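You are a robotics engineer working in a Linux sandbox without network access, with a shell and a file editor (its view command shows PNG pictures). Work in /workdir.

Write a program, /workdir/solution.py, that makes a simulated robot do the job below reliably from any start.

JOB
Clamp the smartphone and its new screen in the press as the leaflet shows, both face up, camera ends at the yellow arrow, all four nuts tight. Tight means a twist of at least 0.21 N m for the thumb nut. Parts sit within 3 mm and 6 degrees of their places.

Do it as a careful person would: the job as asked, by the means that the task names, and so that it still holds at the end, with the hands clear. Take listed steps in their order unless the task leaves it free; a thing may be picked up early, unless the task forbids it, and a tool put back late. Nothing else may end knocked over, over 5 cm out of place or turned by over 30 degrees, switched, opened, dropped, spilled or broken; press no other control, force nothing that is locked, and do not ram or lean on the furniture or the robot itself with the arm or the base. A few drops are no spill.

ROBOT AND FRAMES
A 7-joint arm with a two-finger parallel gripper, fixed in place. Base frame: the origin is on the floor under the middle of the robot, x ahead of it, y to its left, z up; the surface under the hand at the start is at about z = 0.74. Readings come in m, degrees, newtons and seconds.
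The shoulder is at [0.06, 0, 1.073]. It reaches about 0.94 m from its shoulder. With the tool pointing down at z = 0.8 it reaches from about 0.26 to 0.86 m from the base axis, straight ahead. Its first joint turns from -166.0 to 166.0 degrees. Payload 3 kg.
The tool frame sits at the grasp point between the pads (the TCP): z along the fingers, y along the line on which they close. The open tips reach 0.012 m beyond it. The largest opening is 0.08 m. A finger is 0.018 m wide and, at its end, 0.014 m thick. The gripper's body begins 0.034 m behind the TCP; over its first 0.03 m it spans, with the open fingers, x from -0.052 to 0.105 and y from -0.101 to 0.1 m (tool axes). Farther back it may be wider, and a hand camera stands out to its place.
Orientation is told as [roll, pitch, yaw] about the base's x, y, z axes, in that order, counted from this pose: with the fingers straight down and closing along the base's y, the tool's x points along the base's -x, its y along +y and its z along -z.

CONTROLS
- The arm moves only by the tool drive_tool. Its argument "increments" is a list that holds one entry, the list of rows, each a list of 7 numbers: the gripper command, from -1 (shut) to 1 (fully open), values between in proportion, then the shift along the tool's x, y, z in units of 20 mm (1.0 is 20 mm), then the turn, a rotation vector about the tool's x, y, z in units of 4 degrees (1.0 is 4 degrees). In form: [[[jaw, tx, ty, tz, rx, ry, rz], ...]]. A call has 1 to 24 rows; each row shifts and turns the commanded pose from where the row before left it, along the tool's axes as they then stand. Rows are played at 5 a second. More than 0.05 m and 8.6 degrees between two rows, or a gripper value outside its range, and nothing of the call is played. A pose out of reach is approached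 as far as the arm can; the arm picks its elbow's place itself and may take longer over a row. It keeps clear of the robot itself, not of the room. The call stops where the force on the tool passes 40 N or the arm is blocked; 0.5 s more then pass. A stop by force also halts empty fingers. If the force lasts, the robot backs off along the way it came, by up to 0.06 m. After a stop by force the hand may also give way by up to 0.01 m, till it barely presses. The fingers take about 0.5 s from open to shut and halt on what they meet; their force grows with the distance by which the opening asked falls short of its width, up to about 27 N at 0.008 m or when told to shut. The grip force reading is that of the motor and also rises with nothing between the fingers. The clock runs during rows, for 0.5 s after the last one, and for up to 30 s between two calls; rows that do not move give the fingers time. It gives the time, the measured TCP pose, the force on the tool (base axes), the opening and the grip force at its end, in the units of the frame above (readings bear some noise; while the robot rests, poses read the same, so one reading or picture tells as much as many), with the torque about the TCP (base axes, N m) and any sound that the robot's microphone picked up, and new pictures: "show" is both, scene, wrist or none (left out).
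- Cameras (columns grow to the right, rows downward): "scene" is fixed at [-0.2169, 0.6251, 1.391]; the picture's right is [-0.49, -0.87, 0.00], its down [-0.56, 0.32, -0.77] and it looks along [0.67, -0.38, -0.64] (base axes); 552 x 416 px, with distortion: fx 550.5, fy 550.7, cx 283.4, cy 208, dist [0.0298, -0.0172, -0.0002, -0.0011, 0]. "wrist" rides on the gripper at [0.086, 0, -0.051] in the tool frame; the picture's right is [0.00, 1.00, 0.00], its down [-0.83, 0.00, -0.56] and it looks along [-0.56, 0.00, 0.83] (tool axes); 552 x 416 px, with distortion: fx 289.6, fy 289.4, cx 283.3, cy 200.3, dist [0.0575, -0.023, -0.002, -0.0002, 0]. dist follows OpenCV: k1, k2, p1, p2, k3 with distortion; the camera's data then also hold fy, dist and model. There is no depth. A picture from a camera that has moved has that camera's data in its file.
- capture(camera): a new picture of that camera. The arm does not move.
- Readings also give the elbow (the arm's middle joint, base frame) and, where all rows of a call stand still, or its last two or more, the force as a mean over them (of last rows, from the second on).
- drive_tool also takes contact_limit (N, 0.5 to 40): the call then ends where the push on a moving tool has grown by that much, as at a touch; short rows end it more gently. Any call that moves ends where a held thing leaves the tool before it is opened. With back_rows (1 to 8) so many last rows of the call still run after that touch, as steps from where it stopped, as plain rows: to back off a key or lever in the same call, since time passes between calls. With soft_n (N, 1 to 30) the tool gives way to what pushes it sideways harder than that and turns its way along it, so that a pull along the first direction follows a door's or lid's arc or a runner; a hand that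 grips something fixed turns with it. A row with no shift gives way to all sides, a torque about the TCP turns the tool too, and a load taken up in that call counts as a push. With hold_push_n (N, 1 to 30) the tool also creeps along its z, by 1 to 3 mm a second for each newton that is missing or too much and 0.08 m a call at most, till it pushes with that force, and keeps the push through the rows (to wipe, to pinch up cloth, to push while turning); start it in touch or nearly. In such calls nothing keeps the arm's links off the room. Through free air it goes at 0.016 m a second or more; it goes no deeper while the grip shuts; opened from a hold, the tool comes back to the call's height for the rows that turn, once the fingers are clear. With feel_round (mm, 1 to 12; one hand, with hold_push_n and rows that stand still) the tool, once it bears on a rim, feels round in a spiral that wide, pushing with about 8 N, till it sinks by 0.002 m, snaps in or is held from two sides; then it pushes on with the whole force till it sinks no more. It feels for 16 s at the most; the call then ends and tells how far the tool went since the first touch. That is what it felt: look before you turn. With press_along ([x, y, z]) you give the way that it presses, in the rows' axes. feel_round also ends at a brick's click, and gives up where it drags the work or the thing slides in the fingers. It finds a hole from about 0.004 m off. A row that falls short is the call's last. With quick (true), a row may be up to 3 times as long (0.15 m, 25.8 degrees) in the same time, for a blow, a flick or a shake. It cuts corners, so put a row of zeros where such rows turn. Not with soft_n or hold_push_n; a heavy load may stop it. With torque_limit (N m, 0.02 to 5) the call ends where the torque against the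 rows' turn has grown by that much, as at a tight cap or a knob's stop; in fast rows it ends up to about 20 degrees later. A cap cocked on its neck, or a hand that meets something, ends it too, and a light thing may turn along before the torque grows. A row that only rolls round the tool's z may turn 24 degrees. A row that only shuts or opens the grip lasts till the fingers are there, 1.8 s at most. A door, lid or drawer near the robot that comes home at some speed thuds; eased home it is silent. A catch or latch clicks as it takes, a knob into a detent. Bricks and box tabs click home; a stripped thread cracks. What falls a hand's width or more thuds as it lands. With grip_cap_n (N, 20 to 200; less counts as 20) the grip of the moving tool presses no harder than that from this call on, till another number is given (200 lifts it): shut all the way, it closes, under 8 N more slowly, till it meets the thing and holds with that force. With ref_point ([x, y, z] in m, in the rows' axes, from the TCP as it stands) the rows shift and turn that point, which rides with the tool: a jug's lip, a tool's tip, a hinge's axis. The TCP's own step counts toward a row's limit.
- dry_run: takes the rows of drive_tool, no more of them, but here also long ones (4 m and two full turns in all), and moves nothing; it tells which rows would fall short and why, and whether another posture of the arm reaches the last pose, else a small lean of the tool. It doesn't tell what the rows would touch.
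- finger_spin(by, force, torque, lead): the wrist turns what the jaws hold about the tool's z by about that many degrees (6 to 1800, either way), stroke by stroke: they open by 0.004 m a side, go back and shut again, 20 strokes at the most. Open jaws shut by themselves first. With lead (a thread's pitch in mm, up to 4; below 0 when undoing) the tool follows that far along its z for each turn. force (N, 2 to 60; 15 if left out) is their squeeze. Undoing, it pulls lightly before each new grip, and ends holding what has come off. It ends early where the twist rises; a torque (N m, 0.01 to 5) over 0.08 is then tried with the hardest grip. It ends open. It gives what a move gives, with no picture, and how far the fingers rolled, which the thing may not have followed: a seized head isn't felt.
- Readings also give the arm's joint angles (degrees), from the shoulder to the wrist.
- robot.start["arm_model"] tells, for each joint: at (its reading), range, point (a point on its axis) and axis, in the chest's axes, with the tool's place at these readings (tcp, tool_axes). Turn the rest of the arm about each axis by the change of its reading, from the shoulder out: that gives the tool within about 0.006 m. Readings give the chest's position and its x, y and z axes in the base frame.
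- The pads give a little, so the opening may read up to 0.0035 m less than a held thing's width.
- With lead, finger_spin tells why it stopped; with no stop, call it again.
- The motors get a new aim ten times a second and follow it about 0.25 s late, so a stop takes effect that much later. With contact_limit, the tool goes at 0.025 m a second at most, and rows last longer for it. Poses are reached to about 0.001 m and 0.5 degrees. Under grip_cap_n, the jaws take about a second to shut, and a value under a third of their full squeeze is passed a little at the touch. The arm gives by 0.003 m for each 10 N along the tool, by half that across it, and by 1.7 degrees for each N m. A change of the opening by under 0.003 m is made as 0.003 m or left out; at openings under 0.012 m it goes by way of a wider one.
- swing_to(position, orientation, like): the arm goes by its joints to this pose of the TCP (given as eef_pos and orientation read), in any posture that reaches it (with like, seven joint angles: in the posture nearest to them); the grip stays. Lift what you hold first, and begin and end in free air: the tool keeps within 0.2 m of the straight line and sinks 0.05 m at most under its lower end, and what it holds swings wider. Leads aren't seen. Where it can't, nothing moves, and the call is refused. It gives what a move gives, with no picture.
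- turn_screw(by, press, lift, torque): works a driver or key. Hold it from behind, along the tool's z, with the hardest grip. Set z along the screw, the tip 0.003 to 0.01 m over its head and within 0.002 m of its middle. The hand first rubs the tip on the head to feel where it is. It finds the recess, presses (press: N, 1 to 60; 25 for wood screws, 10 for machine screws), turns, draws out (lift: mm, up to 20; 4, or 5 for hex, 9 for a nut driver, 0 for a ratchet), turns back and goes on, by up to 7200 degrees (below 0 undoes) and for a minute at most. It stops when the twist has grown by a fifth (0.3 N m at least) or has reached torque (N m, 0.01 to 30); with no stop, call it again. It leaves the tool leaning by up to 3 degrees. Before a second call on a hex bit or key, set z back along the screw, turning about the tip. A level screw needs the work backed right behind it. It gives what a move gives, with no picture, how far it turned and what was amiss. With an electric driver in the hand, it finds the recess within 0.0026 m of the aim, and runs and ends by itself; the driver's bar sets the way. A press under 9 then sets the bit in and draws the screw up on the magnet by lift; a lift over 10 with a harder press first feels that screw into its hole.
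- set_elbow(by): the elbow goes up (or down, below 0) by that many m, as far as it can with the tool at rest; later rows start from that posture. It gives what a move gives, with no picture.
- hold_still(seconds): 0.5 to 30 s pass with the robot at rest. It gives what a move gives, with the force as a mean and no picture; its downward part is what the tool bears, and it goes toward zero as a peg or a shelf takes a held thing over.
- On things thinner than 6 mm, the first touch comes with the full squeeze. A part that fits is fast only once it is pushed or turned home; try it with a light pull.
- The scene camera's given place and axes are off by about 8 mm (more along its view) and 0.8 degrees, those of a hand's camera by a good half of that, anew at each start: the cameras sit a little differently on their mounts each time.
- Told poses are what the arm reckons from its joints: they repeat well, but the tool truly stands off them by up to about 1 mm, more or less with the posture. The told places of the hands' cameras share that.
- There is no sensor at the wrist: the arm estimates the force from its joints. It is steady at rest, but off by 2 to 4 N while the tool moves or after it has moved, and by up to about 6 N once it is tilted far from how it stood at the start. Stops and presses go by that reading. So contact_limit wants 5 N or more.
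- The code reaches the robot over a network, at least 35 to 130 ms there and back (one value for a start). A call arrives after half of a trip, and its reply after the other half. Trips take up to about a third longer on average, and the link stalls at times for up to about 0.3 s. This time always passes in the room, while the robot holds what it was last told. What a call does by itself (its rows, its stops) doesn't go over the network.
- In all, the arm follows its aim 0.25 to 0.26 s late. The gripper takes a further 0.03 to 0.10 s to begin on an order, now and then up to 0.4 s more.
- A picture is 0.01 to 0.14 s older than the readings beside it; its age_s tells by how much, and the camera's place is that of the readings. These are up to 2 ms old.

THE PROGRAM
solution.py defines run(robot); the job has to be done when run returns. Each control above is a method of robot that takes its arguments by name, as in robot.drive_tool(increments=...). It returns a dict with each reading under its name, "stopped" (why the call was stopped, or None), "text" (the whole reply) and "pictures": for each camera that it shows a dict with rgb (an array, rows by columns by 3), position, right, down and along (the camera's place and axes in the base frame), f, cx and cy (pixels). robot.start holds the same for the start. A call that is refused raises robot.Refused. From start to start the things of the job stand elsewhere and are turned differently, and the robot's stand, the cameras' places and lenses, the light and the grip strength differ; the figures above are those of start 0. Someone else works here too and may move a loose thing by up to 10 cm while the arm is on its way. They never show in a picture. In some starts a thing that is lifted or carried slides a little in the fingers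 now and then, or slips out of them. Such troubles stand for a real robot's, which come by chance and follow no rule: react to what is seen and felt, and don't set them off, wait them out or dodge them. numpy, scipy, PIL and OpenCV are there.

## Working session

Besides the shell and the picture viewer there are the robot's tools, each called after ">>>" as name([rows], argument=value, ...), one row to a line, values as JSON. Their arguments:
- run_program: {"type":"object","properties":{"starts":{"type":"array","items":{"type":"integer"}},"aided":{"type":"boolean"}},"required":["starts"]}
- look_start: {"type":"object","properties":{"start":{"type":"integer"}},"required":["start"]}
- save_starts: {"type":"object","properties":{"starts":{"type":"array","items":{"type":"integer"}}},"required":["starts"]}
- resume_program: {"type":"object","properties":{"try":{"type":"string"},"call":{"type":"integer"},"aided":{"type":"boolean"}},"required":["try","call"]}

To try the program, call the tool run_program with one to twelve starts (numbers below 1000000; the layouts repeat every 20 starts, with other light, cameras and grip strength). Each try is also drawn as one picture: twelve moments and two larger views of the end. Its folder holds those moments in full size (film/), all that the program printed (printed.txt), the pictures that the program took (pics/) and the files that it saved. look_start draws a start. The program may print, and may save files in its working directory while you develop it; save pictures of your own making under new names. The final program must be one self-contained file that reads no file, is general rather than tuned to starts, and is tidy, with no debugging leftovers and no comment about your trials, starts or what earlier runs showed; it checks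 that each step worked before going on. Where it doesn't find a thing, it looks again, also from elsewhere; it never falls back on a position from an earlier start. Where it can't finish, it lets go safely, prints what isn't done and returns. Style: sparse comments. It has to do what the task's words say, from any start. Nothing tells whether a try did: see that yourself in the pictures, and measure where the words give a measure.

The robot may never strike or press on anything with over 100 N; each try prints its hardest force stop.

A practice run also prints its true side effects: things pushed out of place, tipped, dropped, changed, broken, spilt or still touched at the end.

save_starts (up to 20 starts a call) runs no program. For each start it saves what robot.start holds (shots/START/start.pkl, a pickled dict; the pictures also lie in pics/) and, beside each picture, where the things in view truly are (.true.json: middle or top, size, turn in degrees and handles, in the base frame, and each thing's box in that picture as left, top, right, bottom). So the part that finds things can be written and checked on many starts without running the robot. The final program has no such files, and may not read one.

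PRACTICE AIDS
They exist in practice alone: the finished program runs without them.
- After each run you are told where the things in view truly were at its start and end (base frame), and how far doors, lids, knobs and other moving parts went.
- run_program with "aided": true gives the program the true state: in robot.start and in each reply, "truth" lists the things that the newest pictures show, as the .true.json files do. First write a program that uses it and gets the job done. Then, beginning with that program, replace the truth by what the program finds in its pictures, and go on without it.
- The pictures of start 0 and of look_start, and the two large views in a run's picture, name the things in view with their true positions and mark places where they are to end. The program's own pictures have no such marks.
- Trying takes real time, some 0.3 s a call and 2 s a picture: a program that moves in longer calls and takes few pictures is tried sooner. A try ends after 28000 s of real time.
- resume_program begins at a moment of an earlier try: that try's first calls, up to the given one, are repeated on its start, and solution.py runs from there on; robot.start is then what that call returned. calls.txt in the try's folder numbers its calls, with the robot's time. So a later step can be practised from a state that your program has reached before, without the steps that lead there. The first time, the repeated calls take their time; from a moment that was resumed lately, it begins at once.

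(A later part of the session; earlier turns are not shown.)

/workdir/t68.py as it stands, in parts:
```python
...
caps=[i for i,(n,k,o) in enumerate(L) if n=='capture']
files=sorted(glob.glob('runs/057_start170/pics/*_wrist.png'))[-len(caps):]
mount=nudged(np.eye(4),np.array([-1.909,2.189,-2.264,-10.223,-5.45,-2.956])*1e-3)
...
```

>>> run_program(starts=[173,177,181,183,185,186,187,188,190,191,194,200])

```text
start 173: the program ran to its end; ended at 1509 s after 680 calls; force stops 0; side effects: none; picture: runs/061_start173/film.png
truly, at the start (base frame, m): end fence middle [0.174, 0.548, 0.75], turned -127.0 degrees; end fence middle [0.456, 0.135, 0.75], turned -35.0 degrees; red silicone pad middle [0.426, 0.558, 0.753], turned -51.0 degrees; open smartphone middle [0.357, 0.502, 0.754], turned -51.0 degrees; new screen middle [0.288, 0.446, 0.752], turned -51.0 degrees; green foam pad middle [0.748, 0.236, 0.753], turned -41.0 degrees; pressure block middle [0.69, 0.168, 0.755], turned -41.0 degrees; clamp bar middle [0.377, 0.206, 0.745], turned 17.0 degrees; clamp bar middle [0.428, 0.308, 0.745], turned 45.0 degrees; washer middle [0.185, 0.443, 0.752], turned -51.0 degrees; washer middle [0.211, 0.41, 0.752], turned -51.0 degrees; washer middle [0.238, 0.378, 0.752], turned -51.0 degrees; washer middle [0.264, 0.345, 0.752], turned -51.0 degrees; thumb nut middle [0.56, 0.203, 0.747], turned 25.0 degrees; thumb nut middle [0.614, 0.053, 0.751], turned -38.0 degrees; thumb nut middle [0.509, 0.051, 0.75], turned -52.0 degrees
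truly, at the end (base frame, m): end fence middle [0.47, 0.402, 0.766], turned 135.0 degrees; end fence middle [0.565, 0.308, 0.766], turned -45.0 degrees; red silicone pad middle [0.518, 0.354, 0.758], turned -45.0 degrees; open smartphone middle [0.517, 0.355, 0.763], turned -45.0 degrees; new screen middle [0.517, 0.354, 0.768], turned -45.0 degrees; green foam pad middle [0.518, 0.354, 0.771], turned -45.0 degrees; pressure block middle [0.517, 0.355, 0.777], turned -45.0 degrees; clamp bar middle [0.491, 0.382, 0.786], turned -45.0 degrees; clamp bar middle [0.545, 0.328, 0.786], turned -45.0 degrees; thumb nut middle [0.526, 0.417, 0.8], turned 11.0 degrees; thumb nut middle [0.455, 0.346, 0.8], turned -90.0 degrees; thumb nut middle [0.509, 0.293, 0.8], turned -92.0 degrees; thumb nut middle [0.58, 0.363, 0.8], turned -135.0 degrees; parts mat middle [0.666, 0.14, 0.745], turned -41.0 degrees; leaflet middle [0.72, 0.52, 0.873], turned -40.0 degrees; parts mat middle [0.329, 0.479, 0.745], turned -51.0 degrees
Setback with the phone: the arm stopped on its way (stopped in row 15: the held thing left the tool; the commanded pose is now the measured one).
Done: the press is assembled, and the nuts take [0.43 0.38 0.39 0.44] N m.

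start 177: the program ran to its end; ended at 1686 s after 744 calls; force stops 0; side effects: none; picture: runs/061_start177/film.png
truly, at the start (base frame, m): end fence middle [0.351, 0.357, 0.75], turned 131.0 degrees; end fence middle [0.453, 0.368, 0.75], turned 50.0 degrees; red silicone pad middle [0.427, 0.617, 0.753], turned -45.0 degrees; open smartphone middle [0.364, 0.554, 0.754], turned -45.0 degrees; new screen middle [0.301, 0.491, 0.752], turned -45.0 degrees; green foam pad middle [0.762, 0.294, 0.753], turned -47.0 degrees; pressure block middle [0.697, 0.233, 0.755], turned -47.0 degrees; clamp bar middle [0.349, 0.258, 0.745], turned 48.0 degrees; clamp bar middle [0.455, 0.279, 0.745], turned 54.0 degrees; washer middle [0.199, 0.478, 0.752], turned -45.0 degrees; washer middle [0.228, 0.448, 0.752], turned -45.0 degrees; washer middle [0.258, 0.418, 0.752], turned -45.0 degrees; washer middle [0.288, 0.389, 0.752], turned -45.0 degrees; thumb nut middle [0.588, 0.19, 0.751], turned 3.0 degrees; thumb nut middle [0.682, 0.054, 0.747], turned -5.0 degrees; thumb nut middle [0.588, 0.111, 0.751], turned -168.0 degrees
truly, at the end (base frame, m): end fence middle [0.6, 0.343, 0.766], turned -45.0 degrees; end fence middle [0.506, 0.438, 0.766], turned 135.0 degrees; open smartphone middle [0.553, 0.39, 0.762], turned -45.0 degrees; green foam pad middle [0.554, 0.39, 0.769], turned -45.0 degrees; pressure block middle [0.553, 0.39, 0.775], turned -45.0 degrees; clamp bar middle [0.526, 0.417, 0.784], turned -45.0 degrees; clamp bar middle [0.581, 0.363, 0.784], turned -45.0 degrees; thumb nut middle [0.615, 0.399, 0.798], turned -26.0 degrees; thumb nut middle [0.544, 0.328, 0.798], turned 155.0 degrees; thumb nut middle [0.561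, 0.453, 0.799], turned -152.0 degrees; thumb nut middle [0.491, 0.382, 0.798], turned 44.0 degrees; parts mat middle [0.67, 0.208, 0.745], turned -47.0 degrees; leaflet middle [0.805, 0.514, 0.873], turned -52.0 degrees; parts mat middle [0.338, 0.528, 0.745], turned -45.0 degrees
Setback with the fence: the arm stopped on its way (stopped in row 9: the held thing left the tool; the commanded pose is now the measured one).
Setback with the red pad: the red pad isn't where it was.
Setback with the phone: the arm stopped on its way (stopped in row 10: the held thing left the tool; the commanded pose is now the measured one).
Done: the press is assembled, and the nuts take [0.46 0.46 0.51 0.33] N m.

start 181: the program ran to its end; ended at 1666 s after 729 calls; force stops 1, the hardest at 40 N; side effects: none; picture: runs/061_start181/film.png
truly, at the start (base frame, m): end fence middle [0.296, 0.438, 0.75], turned 137.0 degrees; end fence middle [0.382, 0.262, 0.75], turned 129.0 degrees; red silicone pad middle [0.359, 0.678, 0.753], turned -43.0 degrees; open smartphone middle [0.299, 0.612, 0.754], turned -43.0 degrees; new screen middle [0.238, 0.547, 0.752], turned -43.0 degrees; green foam pad middle [0.682, 0.344, 0.753], turned -36.0 degrees; pressure block middle [0.629, 0.272, 0.755], turned -36.0 degrees; clamp bar middle [0.312, 0.321, 0.745], turned 83.0 degrees; clamp bar middle [0.441, 0.339, 0.745], turned 63.0 degrees; washer middle [0.136, 0.529, 0.752], turned -43.0 degrees; washer middle [0.167, 0.501, 0.752], turned -43.0 degrees; washer middle [0.198, 0.472, 0.752], turned -43.0 degrees; washer middle [0.229, 0.444, 0.752], turned -43.0 degrees; thumb nut middle [0.526, 0.238, 0.751], turned -167.0 degrees; thumb nut middle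 [0.577, 0.173, 0.751], turned -115.0 degrees; thumb nut middle [0.426, 0.22, 0.747], turned -146.0 degrees
truly, at the end (base frame, m): end fence middle [0.529, 0.415, 0.766], turned -45.0 degrees; end fence middle [0.435, 0.509, 0.766], turned 135.0 degrees; open smartphone middle [0.481, 0.462, 0.762], turned -45.0 degrees; new screen middle [0.481, 0.462, 0.766], turned -45.0 degrees; green foam pad middle [0.482, 0.462, 0.769], turned -45.0 degrees; pressure block middle [0.481, 0.462, 0.775], turned -45.0 degrees; clamp bar middle [0.455, 0.489, 0.784], turned -45.0 degrees; clamp bar middle [0.508, 0.434, 0.785], turned -45.0 degrees; thumb nut middle [0.491, 0.523, 0.798], turned 38.0 degrees; thumb nut middle [0.42, 0.453, 0.798], turned -161.0 degrees; thumb nut middle [0.544, 0.47, 0.798], turned 159.0 degrees; thumb nut middle [0.474, 0.399, 0.799], turned 154.0 degrees; parts mat middle [0.608, 0.243, 0.745], turned -36.0 degrees; leaflet middle [0.71, 0.582, 0.873], turned -47.0 degrees; parts mat middle [0.273, 0.585, 0.745], turned -43.0 degrees
Setback with the fence: the arm stopped on its way (stopped in row 4: the held thing left the tool; the commanded pose is now the measured one).
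Done: the press is assembled, and the nuts take [0.39 0.48 0.32 0.46] N m.

start 183: the program ran to its end; ended at 1702 s after 790 calls; force stops 1, the hardest at 40 N; side effects: none; picture: runs/061_start183/film.png
truly, at the start (base frame, m): end fence middle [0.176, 0.376, 0.75], turned -22.0 degrees; end fence middle [0.339, 0.227, 0.75], turned -38.0 degrees; red silicone pad middle [0.252, 0.64, 0.753], turned -46.0 degrees; open smartphone middle [0.187, 0.579, 0.754], turned -46.0 degrees; new screen middle [0.122, 0.518, 0.752], turned -46.0 degrees; green foam pad middle [0.589, 0.306, 0.753], turned -45.0 degrees; pressure block middle [0.526, 0.243, 0.755], turned -45.0 degrees; clamp bar middle [0.262, 0.399, 0.745], turned -144.0 degrees; clamp bar middle [0.246, 0.285, 0.745], turned 99.0 degrees; washer middle [0.02, 0.507, 0.752], turned -46.0 degrees; washer middle [0.049, 0.477, 0.752], turned -46.0 degrees; washer middle [0.078, 0.446, 0.752], turned -46.0 degrees; washer middle [0.106, 0.416, 0.752], turned -46.0 degrees; thumb nut middle [0.469, 0.202, 0.751], turned 82.0 degrees; thumb nut middle [0.531, 0.148, 0.751], turned -148.0 degrees; thumb nut middle [0.407, 0.187, 0.751], turned 70.0 degrees
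truly, at the end (base frame, m): end fence middle [0.329, 0.473, 0.766], turned 135.0 degrees; end fence middle [0.424, 0.379, 0.766], turned -45.0 degrees; red silicone pad middle [0.376, 0.426, 0.758], turned -45.0 degrees; open smartphone middle [0.376, 0.427, 0.763], turned -45.0 degrees; new screen middle [0.376, 0.427, 0.768], turned -45.0 degrees; green foam pad middle [0.376, 0.427, 0.771], turned 135.0 degrees; pressure block middle [0.376, 0.426, 0.777], turned -45.0 degrees; clamp bar middle [0.403, 0.399, 0.786], turned 135.0 degrees; clamp bar middle [0.349, 0.453, 0.786], turned 135.0 degrees; thumb nut middle [0.438, 0.434, 0.8], turned 68.0 degrees; thumb nut middle [0.385, 0.488, 0.8], turned -116.0 degrees; thumb nut middle [0.314, 0.417, 0.8], turned 44.0 degrees; thumb nut middle [0.368, 0.363, 0.8], turned -43.0 degrees; parts mat middle [0.5, 0.217, 0.745], turned -45.0 degrees; leaflet middle [0.569, 0.556, 0.873], turned -46.0 degrees; parts mat middle [0.16, 0.554, 0.745], turned -46.0 degrees
Done: the press is assembled, and the nuts take [0.29 0.37 0.34 0.32] N m.

start 185: the program ran to its end; ended at 1479 s after 672 calls; force stops 0; side effects: none; picture: runs/061_start185/film.png
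truly, at the start (base frame, m): end fence middle [0.253, 0.387, 0.75], turned 135.0 degrees; end fence middle [0.375, 0.207, 0.75], turned 146.0 degrees; red silicone pad middle [0.322, 0.615, 0.753], turned -45.0 degrees; open smartphone middle [0.259, 0.552, 0.754], turned -45.0 degrees; new screen middle [0.196, 0.489, 0.752], turned -45.0 degrees; green foam pad middle [0.66, 0.306, 0.753], turned -45.0 degrees; pressure block middle [0.597, 0.243, 0.755], turned -45.0 degrees; clamp bar middle [0.293, 0.296, 0.745], turned 45.0 degrees; clamp bar middle [0.361, 0.339, 0.745], turned 15.0 degrees; washer middle [0.094, 0.476, 0.752], turned -45.0 degrees; washer middle [0.124, 0.446, 0.752], turned -45.0 degrees; washer middle [0.153, 0.416, 0.752], turned -45.0 degrees; washer middle [0.183, 0.387, 0.752], turned -45.0 degrees; thumb nut middle [0.554, 0.153, 0.751], turned 71.0 degrees; thumb nut middle [0.576, 0.091, 0.747], turned 88.0 degrees; thumb nut middle [0.445, 0.116, 0.751], turned -13.0 degrees
truly, at the end (base frame, m): end fence middle [0.4, 0.472, 0.766], turned 135.0 degrees; end fence middle [0.493, 0.379, 0.766], turned -45.0 degrees; red silicone pad middle [0.447, 0.425, 0.758], turned -45.0 degrees; open smartphone middle [0.447, 0.426, 0.763], turned -45.0 degrees; new screen middle [0.446, 0.425, 0.768], turned -45.0 degrees; green foam pad middle [0.447, 0.426, 0.771], turned -45.0 degrees; pressure block middle [0.447, 0.425, 0.777], turned -45.0 degrees; clamp bar middle [0.42, 0.453, 0.786], turned -45.0 degrees; clamp bar middle [0.474, 0.399, 0.786], turned -45.0 degrees; thumb nut middle [0.385, 0.417, 0.8], turned 63.0 degrees; thumb nut middle [0.438, 0.364, 0.8], turned 107.0 degrees; thumb nut middle [0.509, 0.434, 0.8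], turned -47.0 degrees; thumb nut middle [0.455, 0.488, 0.8], turned -122.0 degrees; parts mat middle [0.571, 0.217, 0.745], turned -45.0 degrees; leaflet middle [0.712, 0.526, 0.873], turned -43.0 degrees; parts mat middle [0.233, 0.526, 0.745], turned -45.0 degrees
Setback with the screen: the arm stopped on its way (stopped in row 13: the held thing left the tool; the commanded pose is now the measured one).
Done: the press is assembled, and the nuts take [0.44 0.44 0.35 0.4 ] N m.

start 186: the program ran to its end; ended at 1509 s after 671 calls; force stops 0; side effects: none; picture: runs/061_start186/film.png
truly, at the start (base frame, m): end fence middle [0.168, 0.616, 0.75], turned -64.0 degrees; end fence middle [0.493, 0.276, 0.75], turned -34.0 degrees; red silicone pad middle [0.443, 0.673, 0.753], turned -46.0 degrees; open smartphone middle [0.378, 0.611, 0.754], turned -46.0 degrees; new screen middle [0.314, 0.55, 0.752], turned -46.0 degrees; green foam pad middle [0.771, 0.332, 0.753], turned -44.0 degrees; pressure block middle [0.709, 0.269, 0.755], turned -44.0 degrees; clamp bar middle [0.363, 0.332, 0.745], turned 51.0 degrees; clamp bar middle [0.439, 0.392, 0.745], turned -138.0 degrees; washer middle [0.211, 0.538, 0.752], turned -46.0 degrees; washer middle [0.24, 0.508, 0.752], turned -46.0 degrees; washer middle [0.269, 0.478, 0.752], turned -46.0 degrees; washer middle [0.299, 0.447, 0.752], turned -46.0 degrees; thumb nut middle [0.611, 0.268, 0.751], turned -130.0 degrees; thumb nut middle [0.717, 0.171, 0.751], turned -111.0 degrees; thumb nut middle [0.542, 0.189, 0.751], turned 106.0 degrees
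truly, at the end (base frame, m): end fence middle [0.506, 0.508, 0.766], turned 135.0 degrees; end fence middle [0.601, 0.414, 0.766], turned -45.0 degrees; red silicone pad middle [0.553, 0.461, 0.757], turned -45.0 degrees; open smartphone middle [0.553, 0.462, 0.762], turned -45.0 degrees; green foam pad middle [0.553, 0.461, 0.769], turned -44.0 degrees; pressure block middle [0.554, 0.461, 0.775], turned -45.0 degrees; clamp bar middle [0.526, 0.487, 0.784], turned -45.0 degrees; clamp bar middle [0.58, 0.435, 0.784], turned 135.0 degrees; thumb nut middle [0.615, 0.47, 0.798], turned -173.0 degrees; thumb nut middle [0.561, 0.523, 0.798], turned 84.0 degrees; thumb nut middle [0.491, 0.453, 0.798], turned 48.0 degrees; thumb nut middle [0.544, 0.399, 0.798], turned 135.0 degrees; parts mat middle [0.683, 0.243, 0.745], turned -44.0 degrees; leaflet middle [0.758, 0.623, 0.873], turned -55.0 degrees; parts mat middle [0.352, 0.586, 0.745], turned -46.0 degrees
Done: the press is assembled, and the nuts take [0.38 0.43 0.36 0.44] N m.

start 187: the program ran to its end; ended at 2055 s after 1005 calls; force stops 0; side effects: none; picture: runs/061_start187/film.png
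truly, at the start (base frame, m): end fence middle [0.289, 0.286, 0.75], turned -150.0 degrees; end fence middle [0.365, 0.223, 0.75], turned -40.0 degrees; red silicone pad middle [0.329, 0.628, 0.753], turned -44.0 degrees; open smartphone middle [0.267, 0.564, 0.754], turned -44.0 degrees; new screen middle [0.205, 0.501, 0.752], turned -44.0 degrees; green foam pad middle [0.66, 0.306, 0.753], turned -45.0 degrees; pressure block middle [0.597, 0.243, 0.755], turned -45.0 degrees; clamp bar middle [0.426, 0.322, 0.745], turned 37.0 degrees; clamp bar middle [0.334, 0.346, 0.745], turned 46.0 degrees; washer middle [0.102, 0.486, 0.752], turned -44.0 degrees; washer middle [0.132, 0.457, 0.752], turned -44.0 degrees; washer middle [0.162, 0.427, 0.752], turned -44.0 degrees; washer middle [0.192, 0.398, 0.752], turned -44.0 degrees; thumb nut middle [0.482, 0.237, 0.751], turned -125.0 degrees; thumb nut middle [0.516, 0.124, 0.751], turned -33.0 degrees; thumb nut middle [0.47, 0.103, 0.751], turned -56.0 degrees
truly, at the end (base frame, m): end fence middle [0.4, 0.473, 0.766], turned 135.0 degrees; end fence middle [0.494, 0.379, 0.766], turned -45.0 degrees; open smartphone middle [0.447, 0.425, 0.762], turned -45.0 degrees; green foam pad middle [0.448, 0.426, 0.77], turned -45.0 degrees; pressure block middle [0.448, 0.425, 0.776], turned -45.0 degrees; clamp bar middle [0.421, 0.453, 0.785], turned -45.0 degrees; clamp bar middle [0.474, 0.399, 0.785], turned -45.0 degrees; thumb nut middle [0.385, 0.417, 0.799], turned -95.0 degrees; thumb nut middle [0.455, 0.488, 0.799], turned -4.0 degrees; thumb nut middle [0.509, 0.434, 0.799], turned -25.0 degrees; thumb nut middle [0.438, 0.363, 0.799], turned 176.0 degrees; parts mat middle [0.571, 0.217, 0.745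], turned -45.0 degrees; leaflet middle [0.648, 0.594, 0.873], turned -48.0 degrees; parts mat middle [0.241, 0.538, 0.745], turned -44.0 degrees
Done: the press is assembled, and the nuts take [0.36 0.35 0.39 0.38] N m.

start 188: the program ran to its end; ended at 833 s after 310 calls; force stops 0; side effects: none; picture: runs/061_start188/film.png
truly, at the start (base frame, m): end fence middle [0.1, 0.54, 0.75], turned 135.0 degrees; end fence middle [0.449, 0.233, 0.75], turned -34.0 degrees; red silicone pad middle [0.376, 0.601, 0.753], turned -41.0 degrees; open smartphone middle [0.317, 0.535, 0.754], turned -41.0 degrees; new screen middle [0.258, 0.468, 0.752], turned -41.0 degrees; green foam pad middle [0.695, 0.271, 0.753], turned -45.0 degrees; pressure block middle [0.632, 0.208, 0.755], turned -45.0 degrees; clamp bar middle [0.358, 0.308, 0.745], turned 77.0 degrees; clamp bar middle [0.258, 0.262, 0.745], turned -133.0 degrees; washer middle [0.156, 0.448, 0.752], turned -41.0 degrees; washer middle [0.188, 0.42, 0.752], turned -41.0 degrees; washer middle [0.219, 0.393, 0.752], turned -41.0 degrees; washer middle [0.251, 0.365, 0.752], turned -41.0 degrees; thumb nut middle [0.514, 0.193, 0.751], turned -179.0 degrees; thumb nut middle [0.615, 0.054, 0.747], turned -40.0 degrees; thumb nut middle [0.482, 0.141, 0.751], turned 47.0 degrees
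truly, at the end (base frame, m): end fence middle [0.435, 0.438, 0.766], turned 136.0 degrees; end fence middle [0.53, 0.344, 0.766], turned -45.0 degrees; red silicone pad middle [0.376, 0.601, 0.753], turned -41.0 degrees; open smartphone middle [0.317, 0.535, 0.754], turned -41.0 degrees; new screen middle [0.258, 0.468, 0.752], turned -41.0 degrees; green foam pad middle [0.695, 0.271, 0.753], turned -45.0 degrees; pressure block middle [0.632, 0.208, 0.755], turned -45.0 degrees; clamp bar middle [0.358, 0.308, 0.745], turned 77.0 degrees; clamp bar middle [0.258, 0.262, 0.745], turned -133.0 degrees; washer middle [0.156, 0.448, 0.752], turned -41.0 degrees; washer middle [0.188, 0.42, 0.752], turned -41.0 degrees; washer middle [0.219, 0.393, 0.752], turned -41.0 degrees; washer middle [0.251, 0.365, 0.752], turned -41.0 degrees; thumb nut middle [0.514, 0.193, 0.751], turned -179.0 degrees; thumb nut middle [0.615, 0.054, 0.747], turned -40.0 degrees; thumb nut middle [0.482, 0.141, 0.751], turned 47.0 degrees
Setback with the fence: the fence isn't where it was.
Setback with the red pad: no red pad was found.
Setback with the red pad: the red pad isn't where it was.
Setback with the red pad: the red pad isn't where it was.
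Setback with the red pad: the red pad isn't where it was.
Setback with the red pad: the red pad isn't where it was.
Setback with the red pad: the red pad isn't where it was.
Setback with the red pad: the red pad isn't where it was.
Setback with the red pad: the red pad isn't where it was.
Setback with the red pad: the red pad isn't where it was.
Setback with the red pad: the red pad isn't where it was.
Setback with the red pad: the red pad isn't where it was.
Setback with the red pad: the red pad isn't where it was.
Setback with the red pad: the red pad isn't where it was.
Setback with the red pad: the red pad isn't where it was.
Setback with the red pad: the red pad isn't where it was.
Setback with the red pad: the red pad isn't where it was.
Not done: red pad, phone, screen, green pad, block, bar, bar, washer, washer, washer, washer, nut, nut, nut, nut, tightening the nuts. Reason: the red pad isn't where it was.

start 190: the program ran to its end; ended at 1629 s after 800 calls; force stops 0; side effects: none; picture: runs/061_start190/film.png
truly, at the start (base frame, m): end fence middle [0.31, 0.337, 0.75], turned 126.0 degrees; end fence middle [0.514, 0.209, 0.75], turned -46.0 degrees; red silicone pad middle [0.422, 0.628, 0.753], turned -50.0 degrees; open smartphone middle [0.355, 0.57, 0.754], turned -50.0 degrees; new screen middle [0.287, 0.512, 0.752], turned -50.0 degrees; green foam pad middle [0.737, 0.269, 0.753], turned -46.0 degrees; pressure block middle [0.673, 0.207, 0.755], turned -46.0 degrees; clamp bar middle [0.379, 0.266, 0.745], turned 70.0 degrees; clamp bar middle [0.426, 0.353, 0.745], turned 48.0 degrees; washer middle [0.184, 0.507, 0.752], turned -50.0 degrees; washer middle [0.211, 0.475, 0.752], turned -50.0 degrees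; washer middle [0.238, 0.443, 0.752], turned -50.0 degrees; washer middle [0.266, 0.411, 0.752], turned -50.0 degrees; thumb nut middle [0.594, 0.289, 0.747], turned -34.0 degrees; thumb nut middle [0.623, 0.113, 0.751], turned -46.0 degrees; thumb nut middle [0.471, 0.143, 0.747], turned 86.0 degrees
truly, at the end (base frame, m): end fence middle [0.471, 0.473, 0.766], turned 135.0 degrees; end fence middle [0.565, 0.379, 0.766], turned -46.0 degrees; red silicone pad middle [0.518, 0.426, 0.757], turned -45.0 degrees; open smartphone middle [0.518, 0.426, 0.762], turned -45.0 degrees; green foam pad middle [0.519, 0.426, 0.769], turned -45.0 degrees; pressure block middle [0.518, 0.426, 0.775], turned -45.0 degrees; clamp bar middle [0.491, 0.452, 0.784], turned -45.0 degrees; clamp bar middle [0.545, 0.398, 0.784], turned -45.0 degrees; thumb nut middle [0.58, 0.434, 0.798], turned -153.0 degrees; thumb nut middle [0.509, 0.363, 0.798], turned 129.0 degrees; thumb nut middle [0.526, 0.488, 0.799], turned 104.0 degrees; thumb nut middle [0.455, 0.417, 0.798], turned 137.0 degrees; leaflet middle [0.694, 0.6, 0.873], turned -43.0 degrees; parts mat middle [0.647, 0.182, 0.745], turned -46.0 degrees; parts mat middle [0.326, 0.546, 0.745], turned -50.0 degrees
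Done: the press is assembled, and the nuts take [0.52 0.49 0.5  0.52] N m.

start 191: the program ran to its end; ended at 1645 s after 698 calls; force stops 0; side effects: none; picture: runs/061_start191/film.png
truly, at the start (base frame, m): end fence middle [0.311, 0.346, 0.75], turned 127.0 degrees; end fence middle [0.395, 0.22, 0.75], turned -53.0 degrees; red silicone pad middle [0.362, 0.607, 0.753], turned -47.0 degrees; open smartphone middle [0.297, 0.546, 0.754], turned -47.0 degrees; new screen middle [0.232, 0.486, 0.752], turned -47.0 degrees; green foam pad middle [0.707, 0.261, 0.753], turned -42.0 degrees; pressure block middle [0.648, 0.195, 0.755], turned -42.0 degrees; clamp bar middle [0.355, 0.257, 0.745], turned 132.0 degrees; clamp bar middle [0.43, 0.328, 0.745], turned -138.0 degrees; washer middle [0.129, 0.477, 0.752], turned -47.0 degrees; washer middle [0.157, 0.446, 0.752], turned -47.0 degrees; washer middle [0.186, 0.415, 0.752], turned -47.0 degrees; washer middle [0.214, 0.384, 0.752], turned -47.0 degrees; thumb nut middle [0.527, 0.154, 0.751], turned -70.0 degrees; thumb nut middle [0.612, 0.077, 0.751], turned 34.0 degrees; thumb nut middle [0.505, 0.052, 0.751], turned 68.0 degrees
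truly, at the end (base frame, m): end fence middle [0.435, 0.438, 0.766], turned 135.0 degrees; end fence middle [0.53, 0.344, 0.766], turned -45.0 degrees; red silicone pad middle [0.482, 0.39, 0.757], turned -45.0 degrees; open smartphone middle [0.482, 0.391, 0.762], turned -45.0 degrees; green foam pad middle [0.483, 0.39, 0.769], turned -45.0 degrees; pressure block middle [0.483, 0.391, 0.775], turned -45.0 degrees; clamp bar middle [0.456, 0.417, 0.784], turned 135.0 degrees; clamp bar middle [0.509, 0.364, 0.784], turned 135.0 degrees; thumb nut middle [0.491, 0.453, 0.798], turned 176.0 degrees; thumb nut middle [0.544, 0.399, 0.798], turned 42.0 degrees; thumb nut middle [0.42, 0.382, 0.798], turned 10.0 degrees; thumb nut middle [0.474, 0.328, 0.798], turned 155.0 degrees; parts mat middle [0.623, 0.168, 0.745], turned -42.0 degrees; leaflet middle [0.699, 0.573, 0.873], turned -47.0 degrees; parts mat middle [0.27, 0.521, 0.745], turned -47.0 degrees
Setback with the fence: the fence isn't where it was.
Done: the press is assembled, and the nuts take [0.3  0.33 0.28 0.3 ] N m.

start 194: the program ran to its end; ended at 1529 s after 701 calls; force stops 0; side effects: none; picture: runs/061_start194/film.png
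truly, at the start (base frame, m): end fence middle [0.144, 0.648, 0.75], turned 90.0 degrees; end fence middle [0.443, 0.267, 0.75], turned -45.0 degrees; red silicone pad middle [0.373, 0.645, 0.753], turned -50.0 degrees; open smartphone middle [0.305, 0.587, 0.754], turned -50.0 degrees; new screen middle [0.237, 0.529, 0.752], turned -50.0 degrees; green foam pad middle [0.672, 0.338, 0.753], turned -45.0 degrees; pressure block middle [0.609, 0.275, 0.755], turned -45.0 degrees; clamp bar middle [0.312, 0.308, 0.745], turned 60.0 degrees; clamp bar middle [0.39, 0.345, 0.745], turned 28.0 degrees; washer middle [0.134, 0.524, 0.752], turned -50.0 degrees; washer middle [0.161, 0.492, 0.752], turned -50.0 degrees; washer middle [0.189, 0.46, 0.752], turned -50.0 degrees; washer middle [0.216, 0.428, 0.752], turned -50.0 degrees; thumb nut middle [0.492, 0.247, 0.751], turned 122.0 degrees; thumb nut middle [0.593, 0.204, 0.751], turned 134.0 degrees; thumb nut middle [0.435, 0.173, 0.751], turned 1.0 degrees
truly, at the end (base frame, m): end fence middle [0.529, 0.414, 0.766], turned -45.0 degrees; end fence middle [0.435, 0.508, 0.766], turned 135.0 degrees; open smartphone middle [0.482, 0.461, 0.763], turned -45.0 degrees; green foam pad middle [0.482, 0.462, 0.771], turned -45.0 degrees; pressure block middle [0.482, 0.462, 0.777], turned -45.0 degrees; clamp bar middle [0.456, 0.488, 0.786], turned -45.0 degrees; clamp bar middle [0.509, 0.433, 0.786], turned -45.0 degrees; thumb nut middle [0.544, 0.47, 0.8], turned 91.0 degrees; thumb nut middle [0.42, 0.453, 0.8], turned 92.0 degrees; thumb nut middle [0.491, 0.523, 0.8], turned -32.0 degrees; thumb nut middle [0.474, 0.399, 0.8], turned -46.0 degrees; parts mat middle [0.583, 0.249, 0.745], turned -45.0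 degrees; leaflet middle [0.71, 0.599, 0.873], turned -47.0 degrees; parts mat middle [0.277, 0.563, 0.745], turned -50.0 degrees
Setback with the fence: the fence sits badly in the fingers.
Done: the press is assembled, and the nuts take [0.45 0.45 0.54 0.37] N m.

start 200: the program ran to its end; ended at 1717 s after 812 calls; force stops 0; side effects: none; picture: runs/061_start200/film.png
truly, at the start (base frame, m): end fence middle [0.357, 0.33, 0.75], turned -104.0 degrees; end fence middle [0.441, 0.267, 0.75], turned -166.0 degrees; red silicone pad middle [0.402, 0.572, 0.753], turned -46.0 degrees; open smartphone middle [0.337, 0.51, 0.754], turned -46.0 degrees; new screen middle [0.273, 0.449, 0.752], turned -46.0 degrees; green foam pad middle [0.746, 0.238, 0.753], turned -50.0 degrees; pressure block middle [0.679, 0.181, 0.755], turned -50.0 degrees; clamp bar middle [0.388, 0.125, 0.745], turned 39.0 degrees; clamp bar middle [0.305, 0.246, 0.745], turned 52.0 degrees; washer middle [0.17, 0.438, 0.752], turned -46.0 degrees; washer middle [0.199, 0.408, 0.752], turned -46.0 degrees; washer middle [0.228, 0.377, 0.752], turned -46.0 degrees; washer middle [0.257, 0.347, 0.752], turned -46.0 degrees; thumb nut middle [0.466, 0.185, 0.747], turned 141.0 degrees; thumb nut middle [0.576, 0.099, 0.751], turned 144.0 degrees; thumb nut middle [0.517, 0.125, 0.751], turned 127.0 degrees
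truly, at the end (base frame, m): end fence middle [0.47, 0.402, 0.766], turned 135.0 degrees; end fence middle [0.564, 0.309, 0.766], turned -45.0 degrees; red silicone pad middle [0.517, 0.355, 0.757], turned -45.0 degrees; open smartphone middle [0.517, 0.356, 0.762], turned -45.0 degrees; green foam pad middle [0.517, 0.355, 0.769], turned -44.0 degrees; pressure block middle [0.517, 0.356, 0.775], turned -45.0 degrees; clamp bar middle [0.49, 0.382, 0.785], turned -45.0 degrees; clamp bar middle [0.545, 0.329, 0.784], turned -45.0 degrees; thumb nut middle [0.58, 0.364, 0.798], turned -77.0 degrees; thumb nut middle [0.526, 0.417, 0.798], turned 116.0 degrees; thumb nut middle [0.509, 0.293, 0.798], turned 107.0 degrees; thumb nut middle [0.455, 0.347, 0.799], turned 90.0 degrees; parts mat middle [0.652, 0.158, 0.745], turned -50.0 degrees; leaflet middle [0.723, 0.552, 0.873], turned -38.0 degrees; parts mat middle [0.31, 0.485, 0.745], turned -46.0 degrees
Setback with the bar: the arm stopped on its way (stopped in row 8: the held thing left the tool; the commanded pose is now the measured one).
Done: the press is assembled, and the nuts take [0.41 0.26 0.51 0.47] N m.
```

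```bash
cd /workdir; cmp solution.py final_v2.py; ls runs/061_start188/pics/*.png | sed 's/.*\///; s/_wrist.png//' | head -70 | tr '\n' ' '; sed -n '1,200p' src/b_models.py; python3 -c "
import cv2, numpy as np, glob, os
fs=sorted(glob.glob('runs/061_start188/pics/*_wrist.png'),key=lambda f:int(os.path.basename(f)[:3]))
sel=fs[8:12]+fs[32:48]
ims=[]
for f in sel:
    im=cv2.resize(cv2.imread(f),(368,277),interpolation=cv2.INTER_AREA); cv2.putText(im,os.path.basename(f)[:3],(5,20),0,0.7,(0,0,255),2); ims.append(im)
cv2.imwrite('m188.png',np.vstack([np.hstack(ims[k:k+4]) for k in range(0,20,4)]))
"
```

```text
000_scene.png 000 001 002_scene.png 003 006 008 011 013 016 019 022 024 026 029 031 034 037 041 044 046 049 051 054 057 059 064 067 076 078 080 086 088 098 101 103 105 107 110 113 115 119 121 123 125 128 131 133 137 139 141 143 145 148 150 152 155 157 159 161 164 166 168 170 173 175 177 180 182 184 
# ---------------------------------------------------------------- shapes of the parts (mm, origin in the underside)

def circle(x, y, r, n=16):
    a = np.arange(n) * 2 * np.pi / n
    r = r / np.cos(np.pi / n)
    return np.c_[x + r * np.cos(a), y + r * np.sin(a)]


def rect(x0, x1, y0, y1, r=0.0):
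    if not r:
        return np.array([[x0, y0], [x1, y0], [x1, y1], [x0, y1]], float)
    corners = [(x1 - r, y1 - r), (x0 + r, y1 - r), (x0 + r, y0 + r), (x1 - r, y0 + r)]
    return np.array([(x + r * np.cos(a), y + r * np.sin(a)) for k, (x, y) in enumerate(corners)
                     for a in np.radians(90 * k + np.linspace(0, 90, 5))])


class Shape:
    """Points along a part's edges, the boxes that it fills and patches of its top with their paint."""

    def __init__(self, height, outline, period):
        self.height, self.outline, self.period = height * MM, outline * MM, period
        self.face = self.height
        self.radius = norm(self.outline).max()
        rim = np.vstack([a + (b - a) * t for a, b in zip(self.outline, np.roll(self.outline, 1, 0))
                         for t in np.arange(0, 1, 0.006 / norm(b - a))])
        self.rim = np.c_[rim, np.zeros(len(rim))]
        self.edges = np.zeros((0, 15))
        self.outlines = 0
        self.boxes, self.patches = [], {}
        self.flat = True

    def edge(self, polygon, z, step=3.0, bright=0, kind="top"):
        """An anticlockwise outline; bright is +1 or -1 where its inside is known to be lighter or darker.

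        It is seen from above (top), from below (under) or from outside (side, and foot, which may be faint).
        """
        for a, b in zip(polygon, np.roll(polygon, -1, 0)):
            length = norm(b - a)
            along = np.r_[(b - a) / length, 0]
            out = np.cross(along, UP)
            n = max(1, round(length / step))
            face = {"top": UP, "under": -UP}.get(kind, out)
            side = 4 * self.outlines + round(np.arctan2(out[1], out[0]) / (np.pi / 2) + 0.01) % 4
            for t in (np.arange(n) + 0.5) / n:
                row = np.r_[np.r_[a + t * (b - a), z] * MM, along, out, face, bright, kind != "foot", side]
                self.edges = np.vstack([self.edges, row])
        self.outlines += 1
        return self

    def alike(self, poses):
        """The poses with all their turns that look the same."""
        return [T @ pose(yaw=turn) for T in poses for turn in range(0, 360, self.period or 30)]

    def box(self, x0, x1, y0, y1, z0, z1):
        self.boxes.append(np.array([[x0, y0, z0], [x1, y1, z1]]) * MM)
        return self

    def drum(self, r, z0, z1):
        for x, y in np.array([(0.9, 0.45), (0.45, 0.9), (0.7, 0.7)]) * r:
            self.box(-x, x, -y, y, z0, z1)
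        return self

    def tip_over(self, to):
        """Lays the edges and boxes so far on their side, +z towards +x, with their origin at a new place."""
        T = pose(np.array(to) * MM, rot=spin([0, np.pi / 2, 0]))
        self.edges[:, :12] = (self.edges[:, :12].reshape(-1, 3) @ T[:3, :3].T).reshape(-1, 12)
        self.edges[:, :3] += T[:3, 3]
        self.boxes = [np.sort(apply(T, box), 0) for box in self.boxes]

    def patch(self, paint, *rects):
        points = [(x, y, self.face / MM) for x0, x1, y0, y1 in rects
                  for x in np.linspace(x0, x1, 5) for y in np.linspace(y0, y1, 4)]
        self.patches[paint] = np.array(points) * MM
        return self


STUDS = [(-38, -50), (38, 50), (-38, 50), (38, -50)]
STUD_TOP, PIN_TOP, PLATE, THREAD = 56 * MM, 12 * MM, 16 * MM, 1.25 * MM
BENCH_HEIGHT = 0.74
PLATE_COLOUR = np.array([0.96, 1, 1.03])
SNUG, TIGHT = 0.09, 0.21


def press_shape():
    plate = rect(-111.7, 111.7, -65.7, 65.7)
    s = Shape(0, plate, 360).edge(plate, -0.55, 6).box(-112, 112, -66, 66, -16, -0.5)
    s.edge(np.array([[-103.2, 0], [-90.8, -12.6], [-90.8, 12.6]]), 0.7, 2, 1)
    for x, y in STUDS:
        i, j = np.sign([x, y])
        s.edge(circle(106 * i, 60 * j, 3.3, 10), 1.2, 9, 1)
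        s.edge(circle(x, y, 3.5, 10), 55.9, 9).box(x - 4.3, x + 4.3, y - 4.3, y + 4.3, 0, 55.7)
        s.edge(circle(72 * i, 22 * j, 1.1, 6), 12.3, 9, 1)
        s.box(72 * i - 3, 72 * i + 3, 22 * j - 3, 22 * j + 3, 0, 11.5)
    s.patch("grey", (88, 104, -45, 45), (-104, -88, 22, 48), (-104, -88, -48, -22))
    return s.patch("gold", (-96, -93, -3, 3))


def fence_shape():
    top = np.array([[-10, -38.1], [21.3, -38.1], [21.3, -32.1], [7, -32.1],
                    [7, 32.1], [21.3, 32.1], [21.3, 38.1], [-10, 38.1]])
    s = Shape(20, top, 360).edge(top, 20, 2.6)
    s.edges = s.edges[np.abs(s.edges[:, 0] - 7 * MM) > 0.1 * MM]
    s.edge(rect(-10, 21.3, -38.1, 38.1), 0.3, 5, kind="foot")
    s.edges = s.edges[(s.edges[:, 0] < 21 * MM) | (s.edges[:, 2] > 10 * MM)]
    s.box(-10, 8.5, -38, 38, 0, 20).box(8, 21.3, 30.5, 38, 0, 20).box(8, 21.3, -38, -30.5, 0, 20)
    for y in (-22, 22):
        s.edge(circle(0, y, 3.1, 12), 20, 9, -1)
    return s.patch("pale", (-6, 2, -14, 14), (-6, 2, 29, 34), (-6, 2, -34, -29))


def fallen_fence_shape(ears_up):
    outline, between = rect(-10, 10, -38.1, 38.1), rect(-10, 10, -30, 30)
    s = Shape(31.3, outline, 180)
    for y, (z, kind) in product((-22, 22), ((-10, "under"), (10, "top"))):
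        s.edge(circle(-10 if ears_up else -21.3, y, 3.1, 6), z, 9, -1, kind)
    s.tip_over([0, 0, 0])
    if ears_up:
        s.face = 18.7 * MM
        s.edge(between, 18.7, 2.6).edge(outline, 0.3, 5, kind="foot").box(-10, 10, -38, 38, 0, 18.7)
        s.edges = s.edges[~np.isclose(np.abs(s.edges[:, 1]), 30 * MM)]
    else:
        s.edge(outline, 31.3, 2.6).edge(between, 12.6, 5, kind="foot").box(-10, 10, -38, 38, 12.6, 31.3)
    for ear in ((-10, 10, -38.1, -30), (-10, 10, 30, 38.1)):
        s.box(*ear, 0, 31.3).edge(rect(*ear), 31.3 if ears_up else 0.3, 2.6, kind="top" if ears_up else "foot")
    return s.patch("pale", (-6, 6, -22, 22))


def fallen_bar_shape():
    top = rect(-5, 5, -61.9, 61.9)
    s = Shape(22, top, 180).edge(top, 21.9).edge(top, 0.5, 6, kind="foot").box(-5, 5, -62, 62, 0, 22)
    return s.patch("blue", (-2, 2, -55, 55))


def bar_shape():
    top = rect(-10.9, 10.9, -61.9, 61.9)
    s = Shape(10, top, 180).edge(top, 10).edge(top, 0.5, 6, kind="foot").box(-11, 11, -62, 62, 0, 10)
    for y in (-50, 50):
        s.edge(circle(0, y, 4.75, 12), 10, 9, -1)
    return s.patch("blue", (-6, 6, -40, 40))


def sheet_shape(height, corner=6.0, period=180):
    top = rect(-62.2, 62.2, -29.7, 29.7, corner)
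    s = Shape(height, top, period).edge(top, height, 4).box(-60, 60, -27.5, 27.5, 0, height)
    return s.edge(top, 0.3, 8, kind="foot") if height > 3 else s


def phone_shape():
    s = sheet_shape(7, 8.2, 360).edge(rect(-23.9, 48.2, -25.7, 9.4), 6.7, 4, -1)
    s.edge(rect(-53.6, 50.1, 10.9, 24.7), 6.7, 5).edge(circle(-52.9, -15.1, 4.45, 12), 6.7, 9, -1)
    return s.patch("green", (0, 45, 14, 21)).patch("grey", (-18, 42, -22, -18), (-18, 42, 3, 6))


def screen_shape():
    s = sheet_shape(2, 8.2, 360).edge(rect(-49.8, 49.8, -26.3, 26.3), 2, 4, -1)
    s.edge(circle(-55.2, -15, 2.25, 12), 2, 9, -1).edge(rect(-56.1, -54.3, -6.3, 6.3), 2, 1.5, -1)
    return s.patch("pale", (53, 59, -18, 18), (-59, -53, 11, 21))


def ring_shape(foot, height, outer, inner, paint):
    s = Shape(height, circle(0, 0, outer), 0).edge(circle(0, 0, outer, 32), height, 9)
    s.edge(circle(0, 0, inner, 16), height, 9, -1).drum(outer, foot, height)
    if height > 3:
        s.edge(circle(0, 0, outer, 20), foot, 9, kind="foot")
    s.patches[paint] = np.c_[circle(0, 0, (outer + inner) / 2), np.full(16, height)] * MM
    return s


def overturned_nut_shape():
    s = Shape(14, circle(0, 0, 14.1), 0)
    s.edge(circle(0, 0, 14.1, 32), 9.3, 9).edge(circle(0, 0, 14.1, 20), 0.3, 9, kind="foot")
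    s.edge(circle(0, 0, 8, 20), 14, 9).edge(circle(0, 0, 4.05, 16), 14, 9).drum(14.1, 0, 9.3).drum(8, 9.3, 14)
    s.face = 9.3 * MM
    return s.patch("gold", (10, 12, -3, 3), (-12, -10, -3, 3))


def rolling_nut_shape():
    """A nut on its rim, its hub towards +x."""
    s = Shape(28.2, rect(-4.6, 9.4, -14.1, 14.1), 360).drum(14.1, 0, 9.3).drum(8, 9.3, 14)
    for r, z, kind in ((14.1, 0, "under"), (14.1, 9.3, "top"), (8, 14, "top")):
        s.edge(circle(0, 0, r, 28), z, 9, kind=kind).edge(circle(0, 0, r, 28), z, 9, kind="side")
    s.edge(circle(0, 0, 4.05, 12), 0, 9, kind="under").edge(circle(0, 0, 4.05, 12), 14, 9)
    s.tip_over([-4.6, 0, 14.1])
    s.flat = False
    return s.patch("gold", (-2, 2, -4, 4))


FACE = (-55, 55, -22, 22)
PRESS = press_shape()
SHAPES = {
    "fence": fence_shape(),
    "red pad": sheet_shape(4).patch("red", FACE),
    "phone": phone_shape(),
    "screen": screen_shape(),
    "green pad": sheet_shape(4).patch("green", FACE),
    "block": sheet_shape(8).patch("even", FACE),
    "bar": bar_shape(),
    "washer": ring_shape(0, 2, 9.15, 4.25, "pale"),
    "nut": ring_shape(4.7, 14, 14.1, 4.05, "gold"),
```

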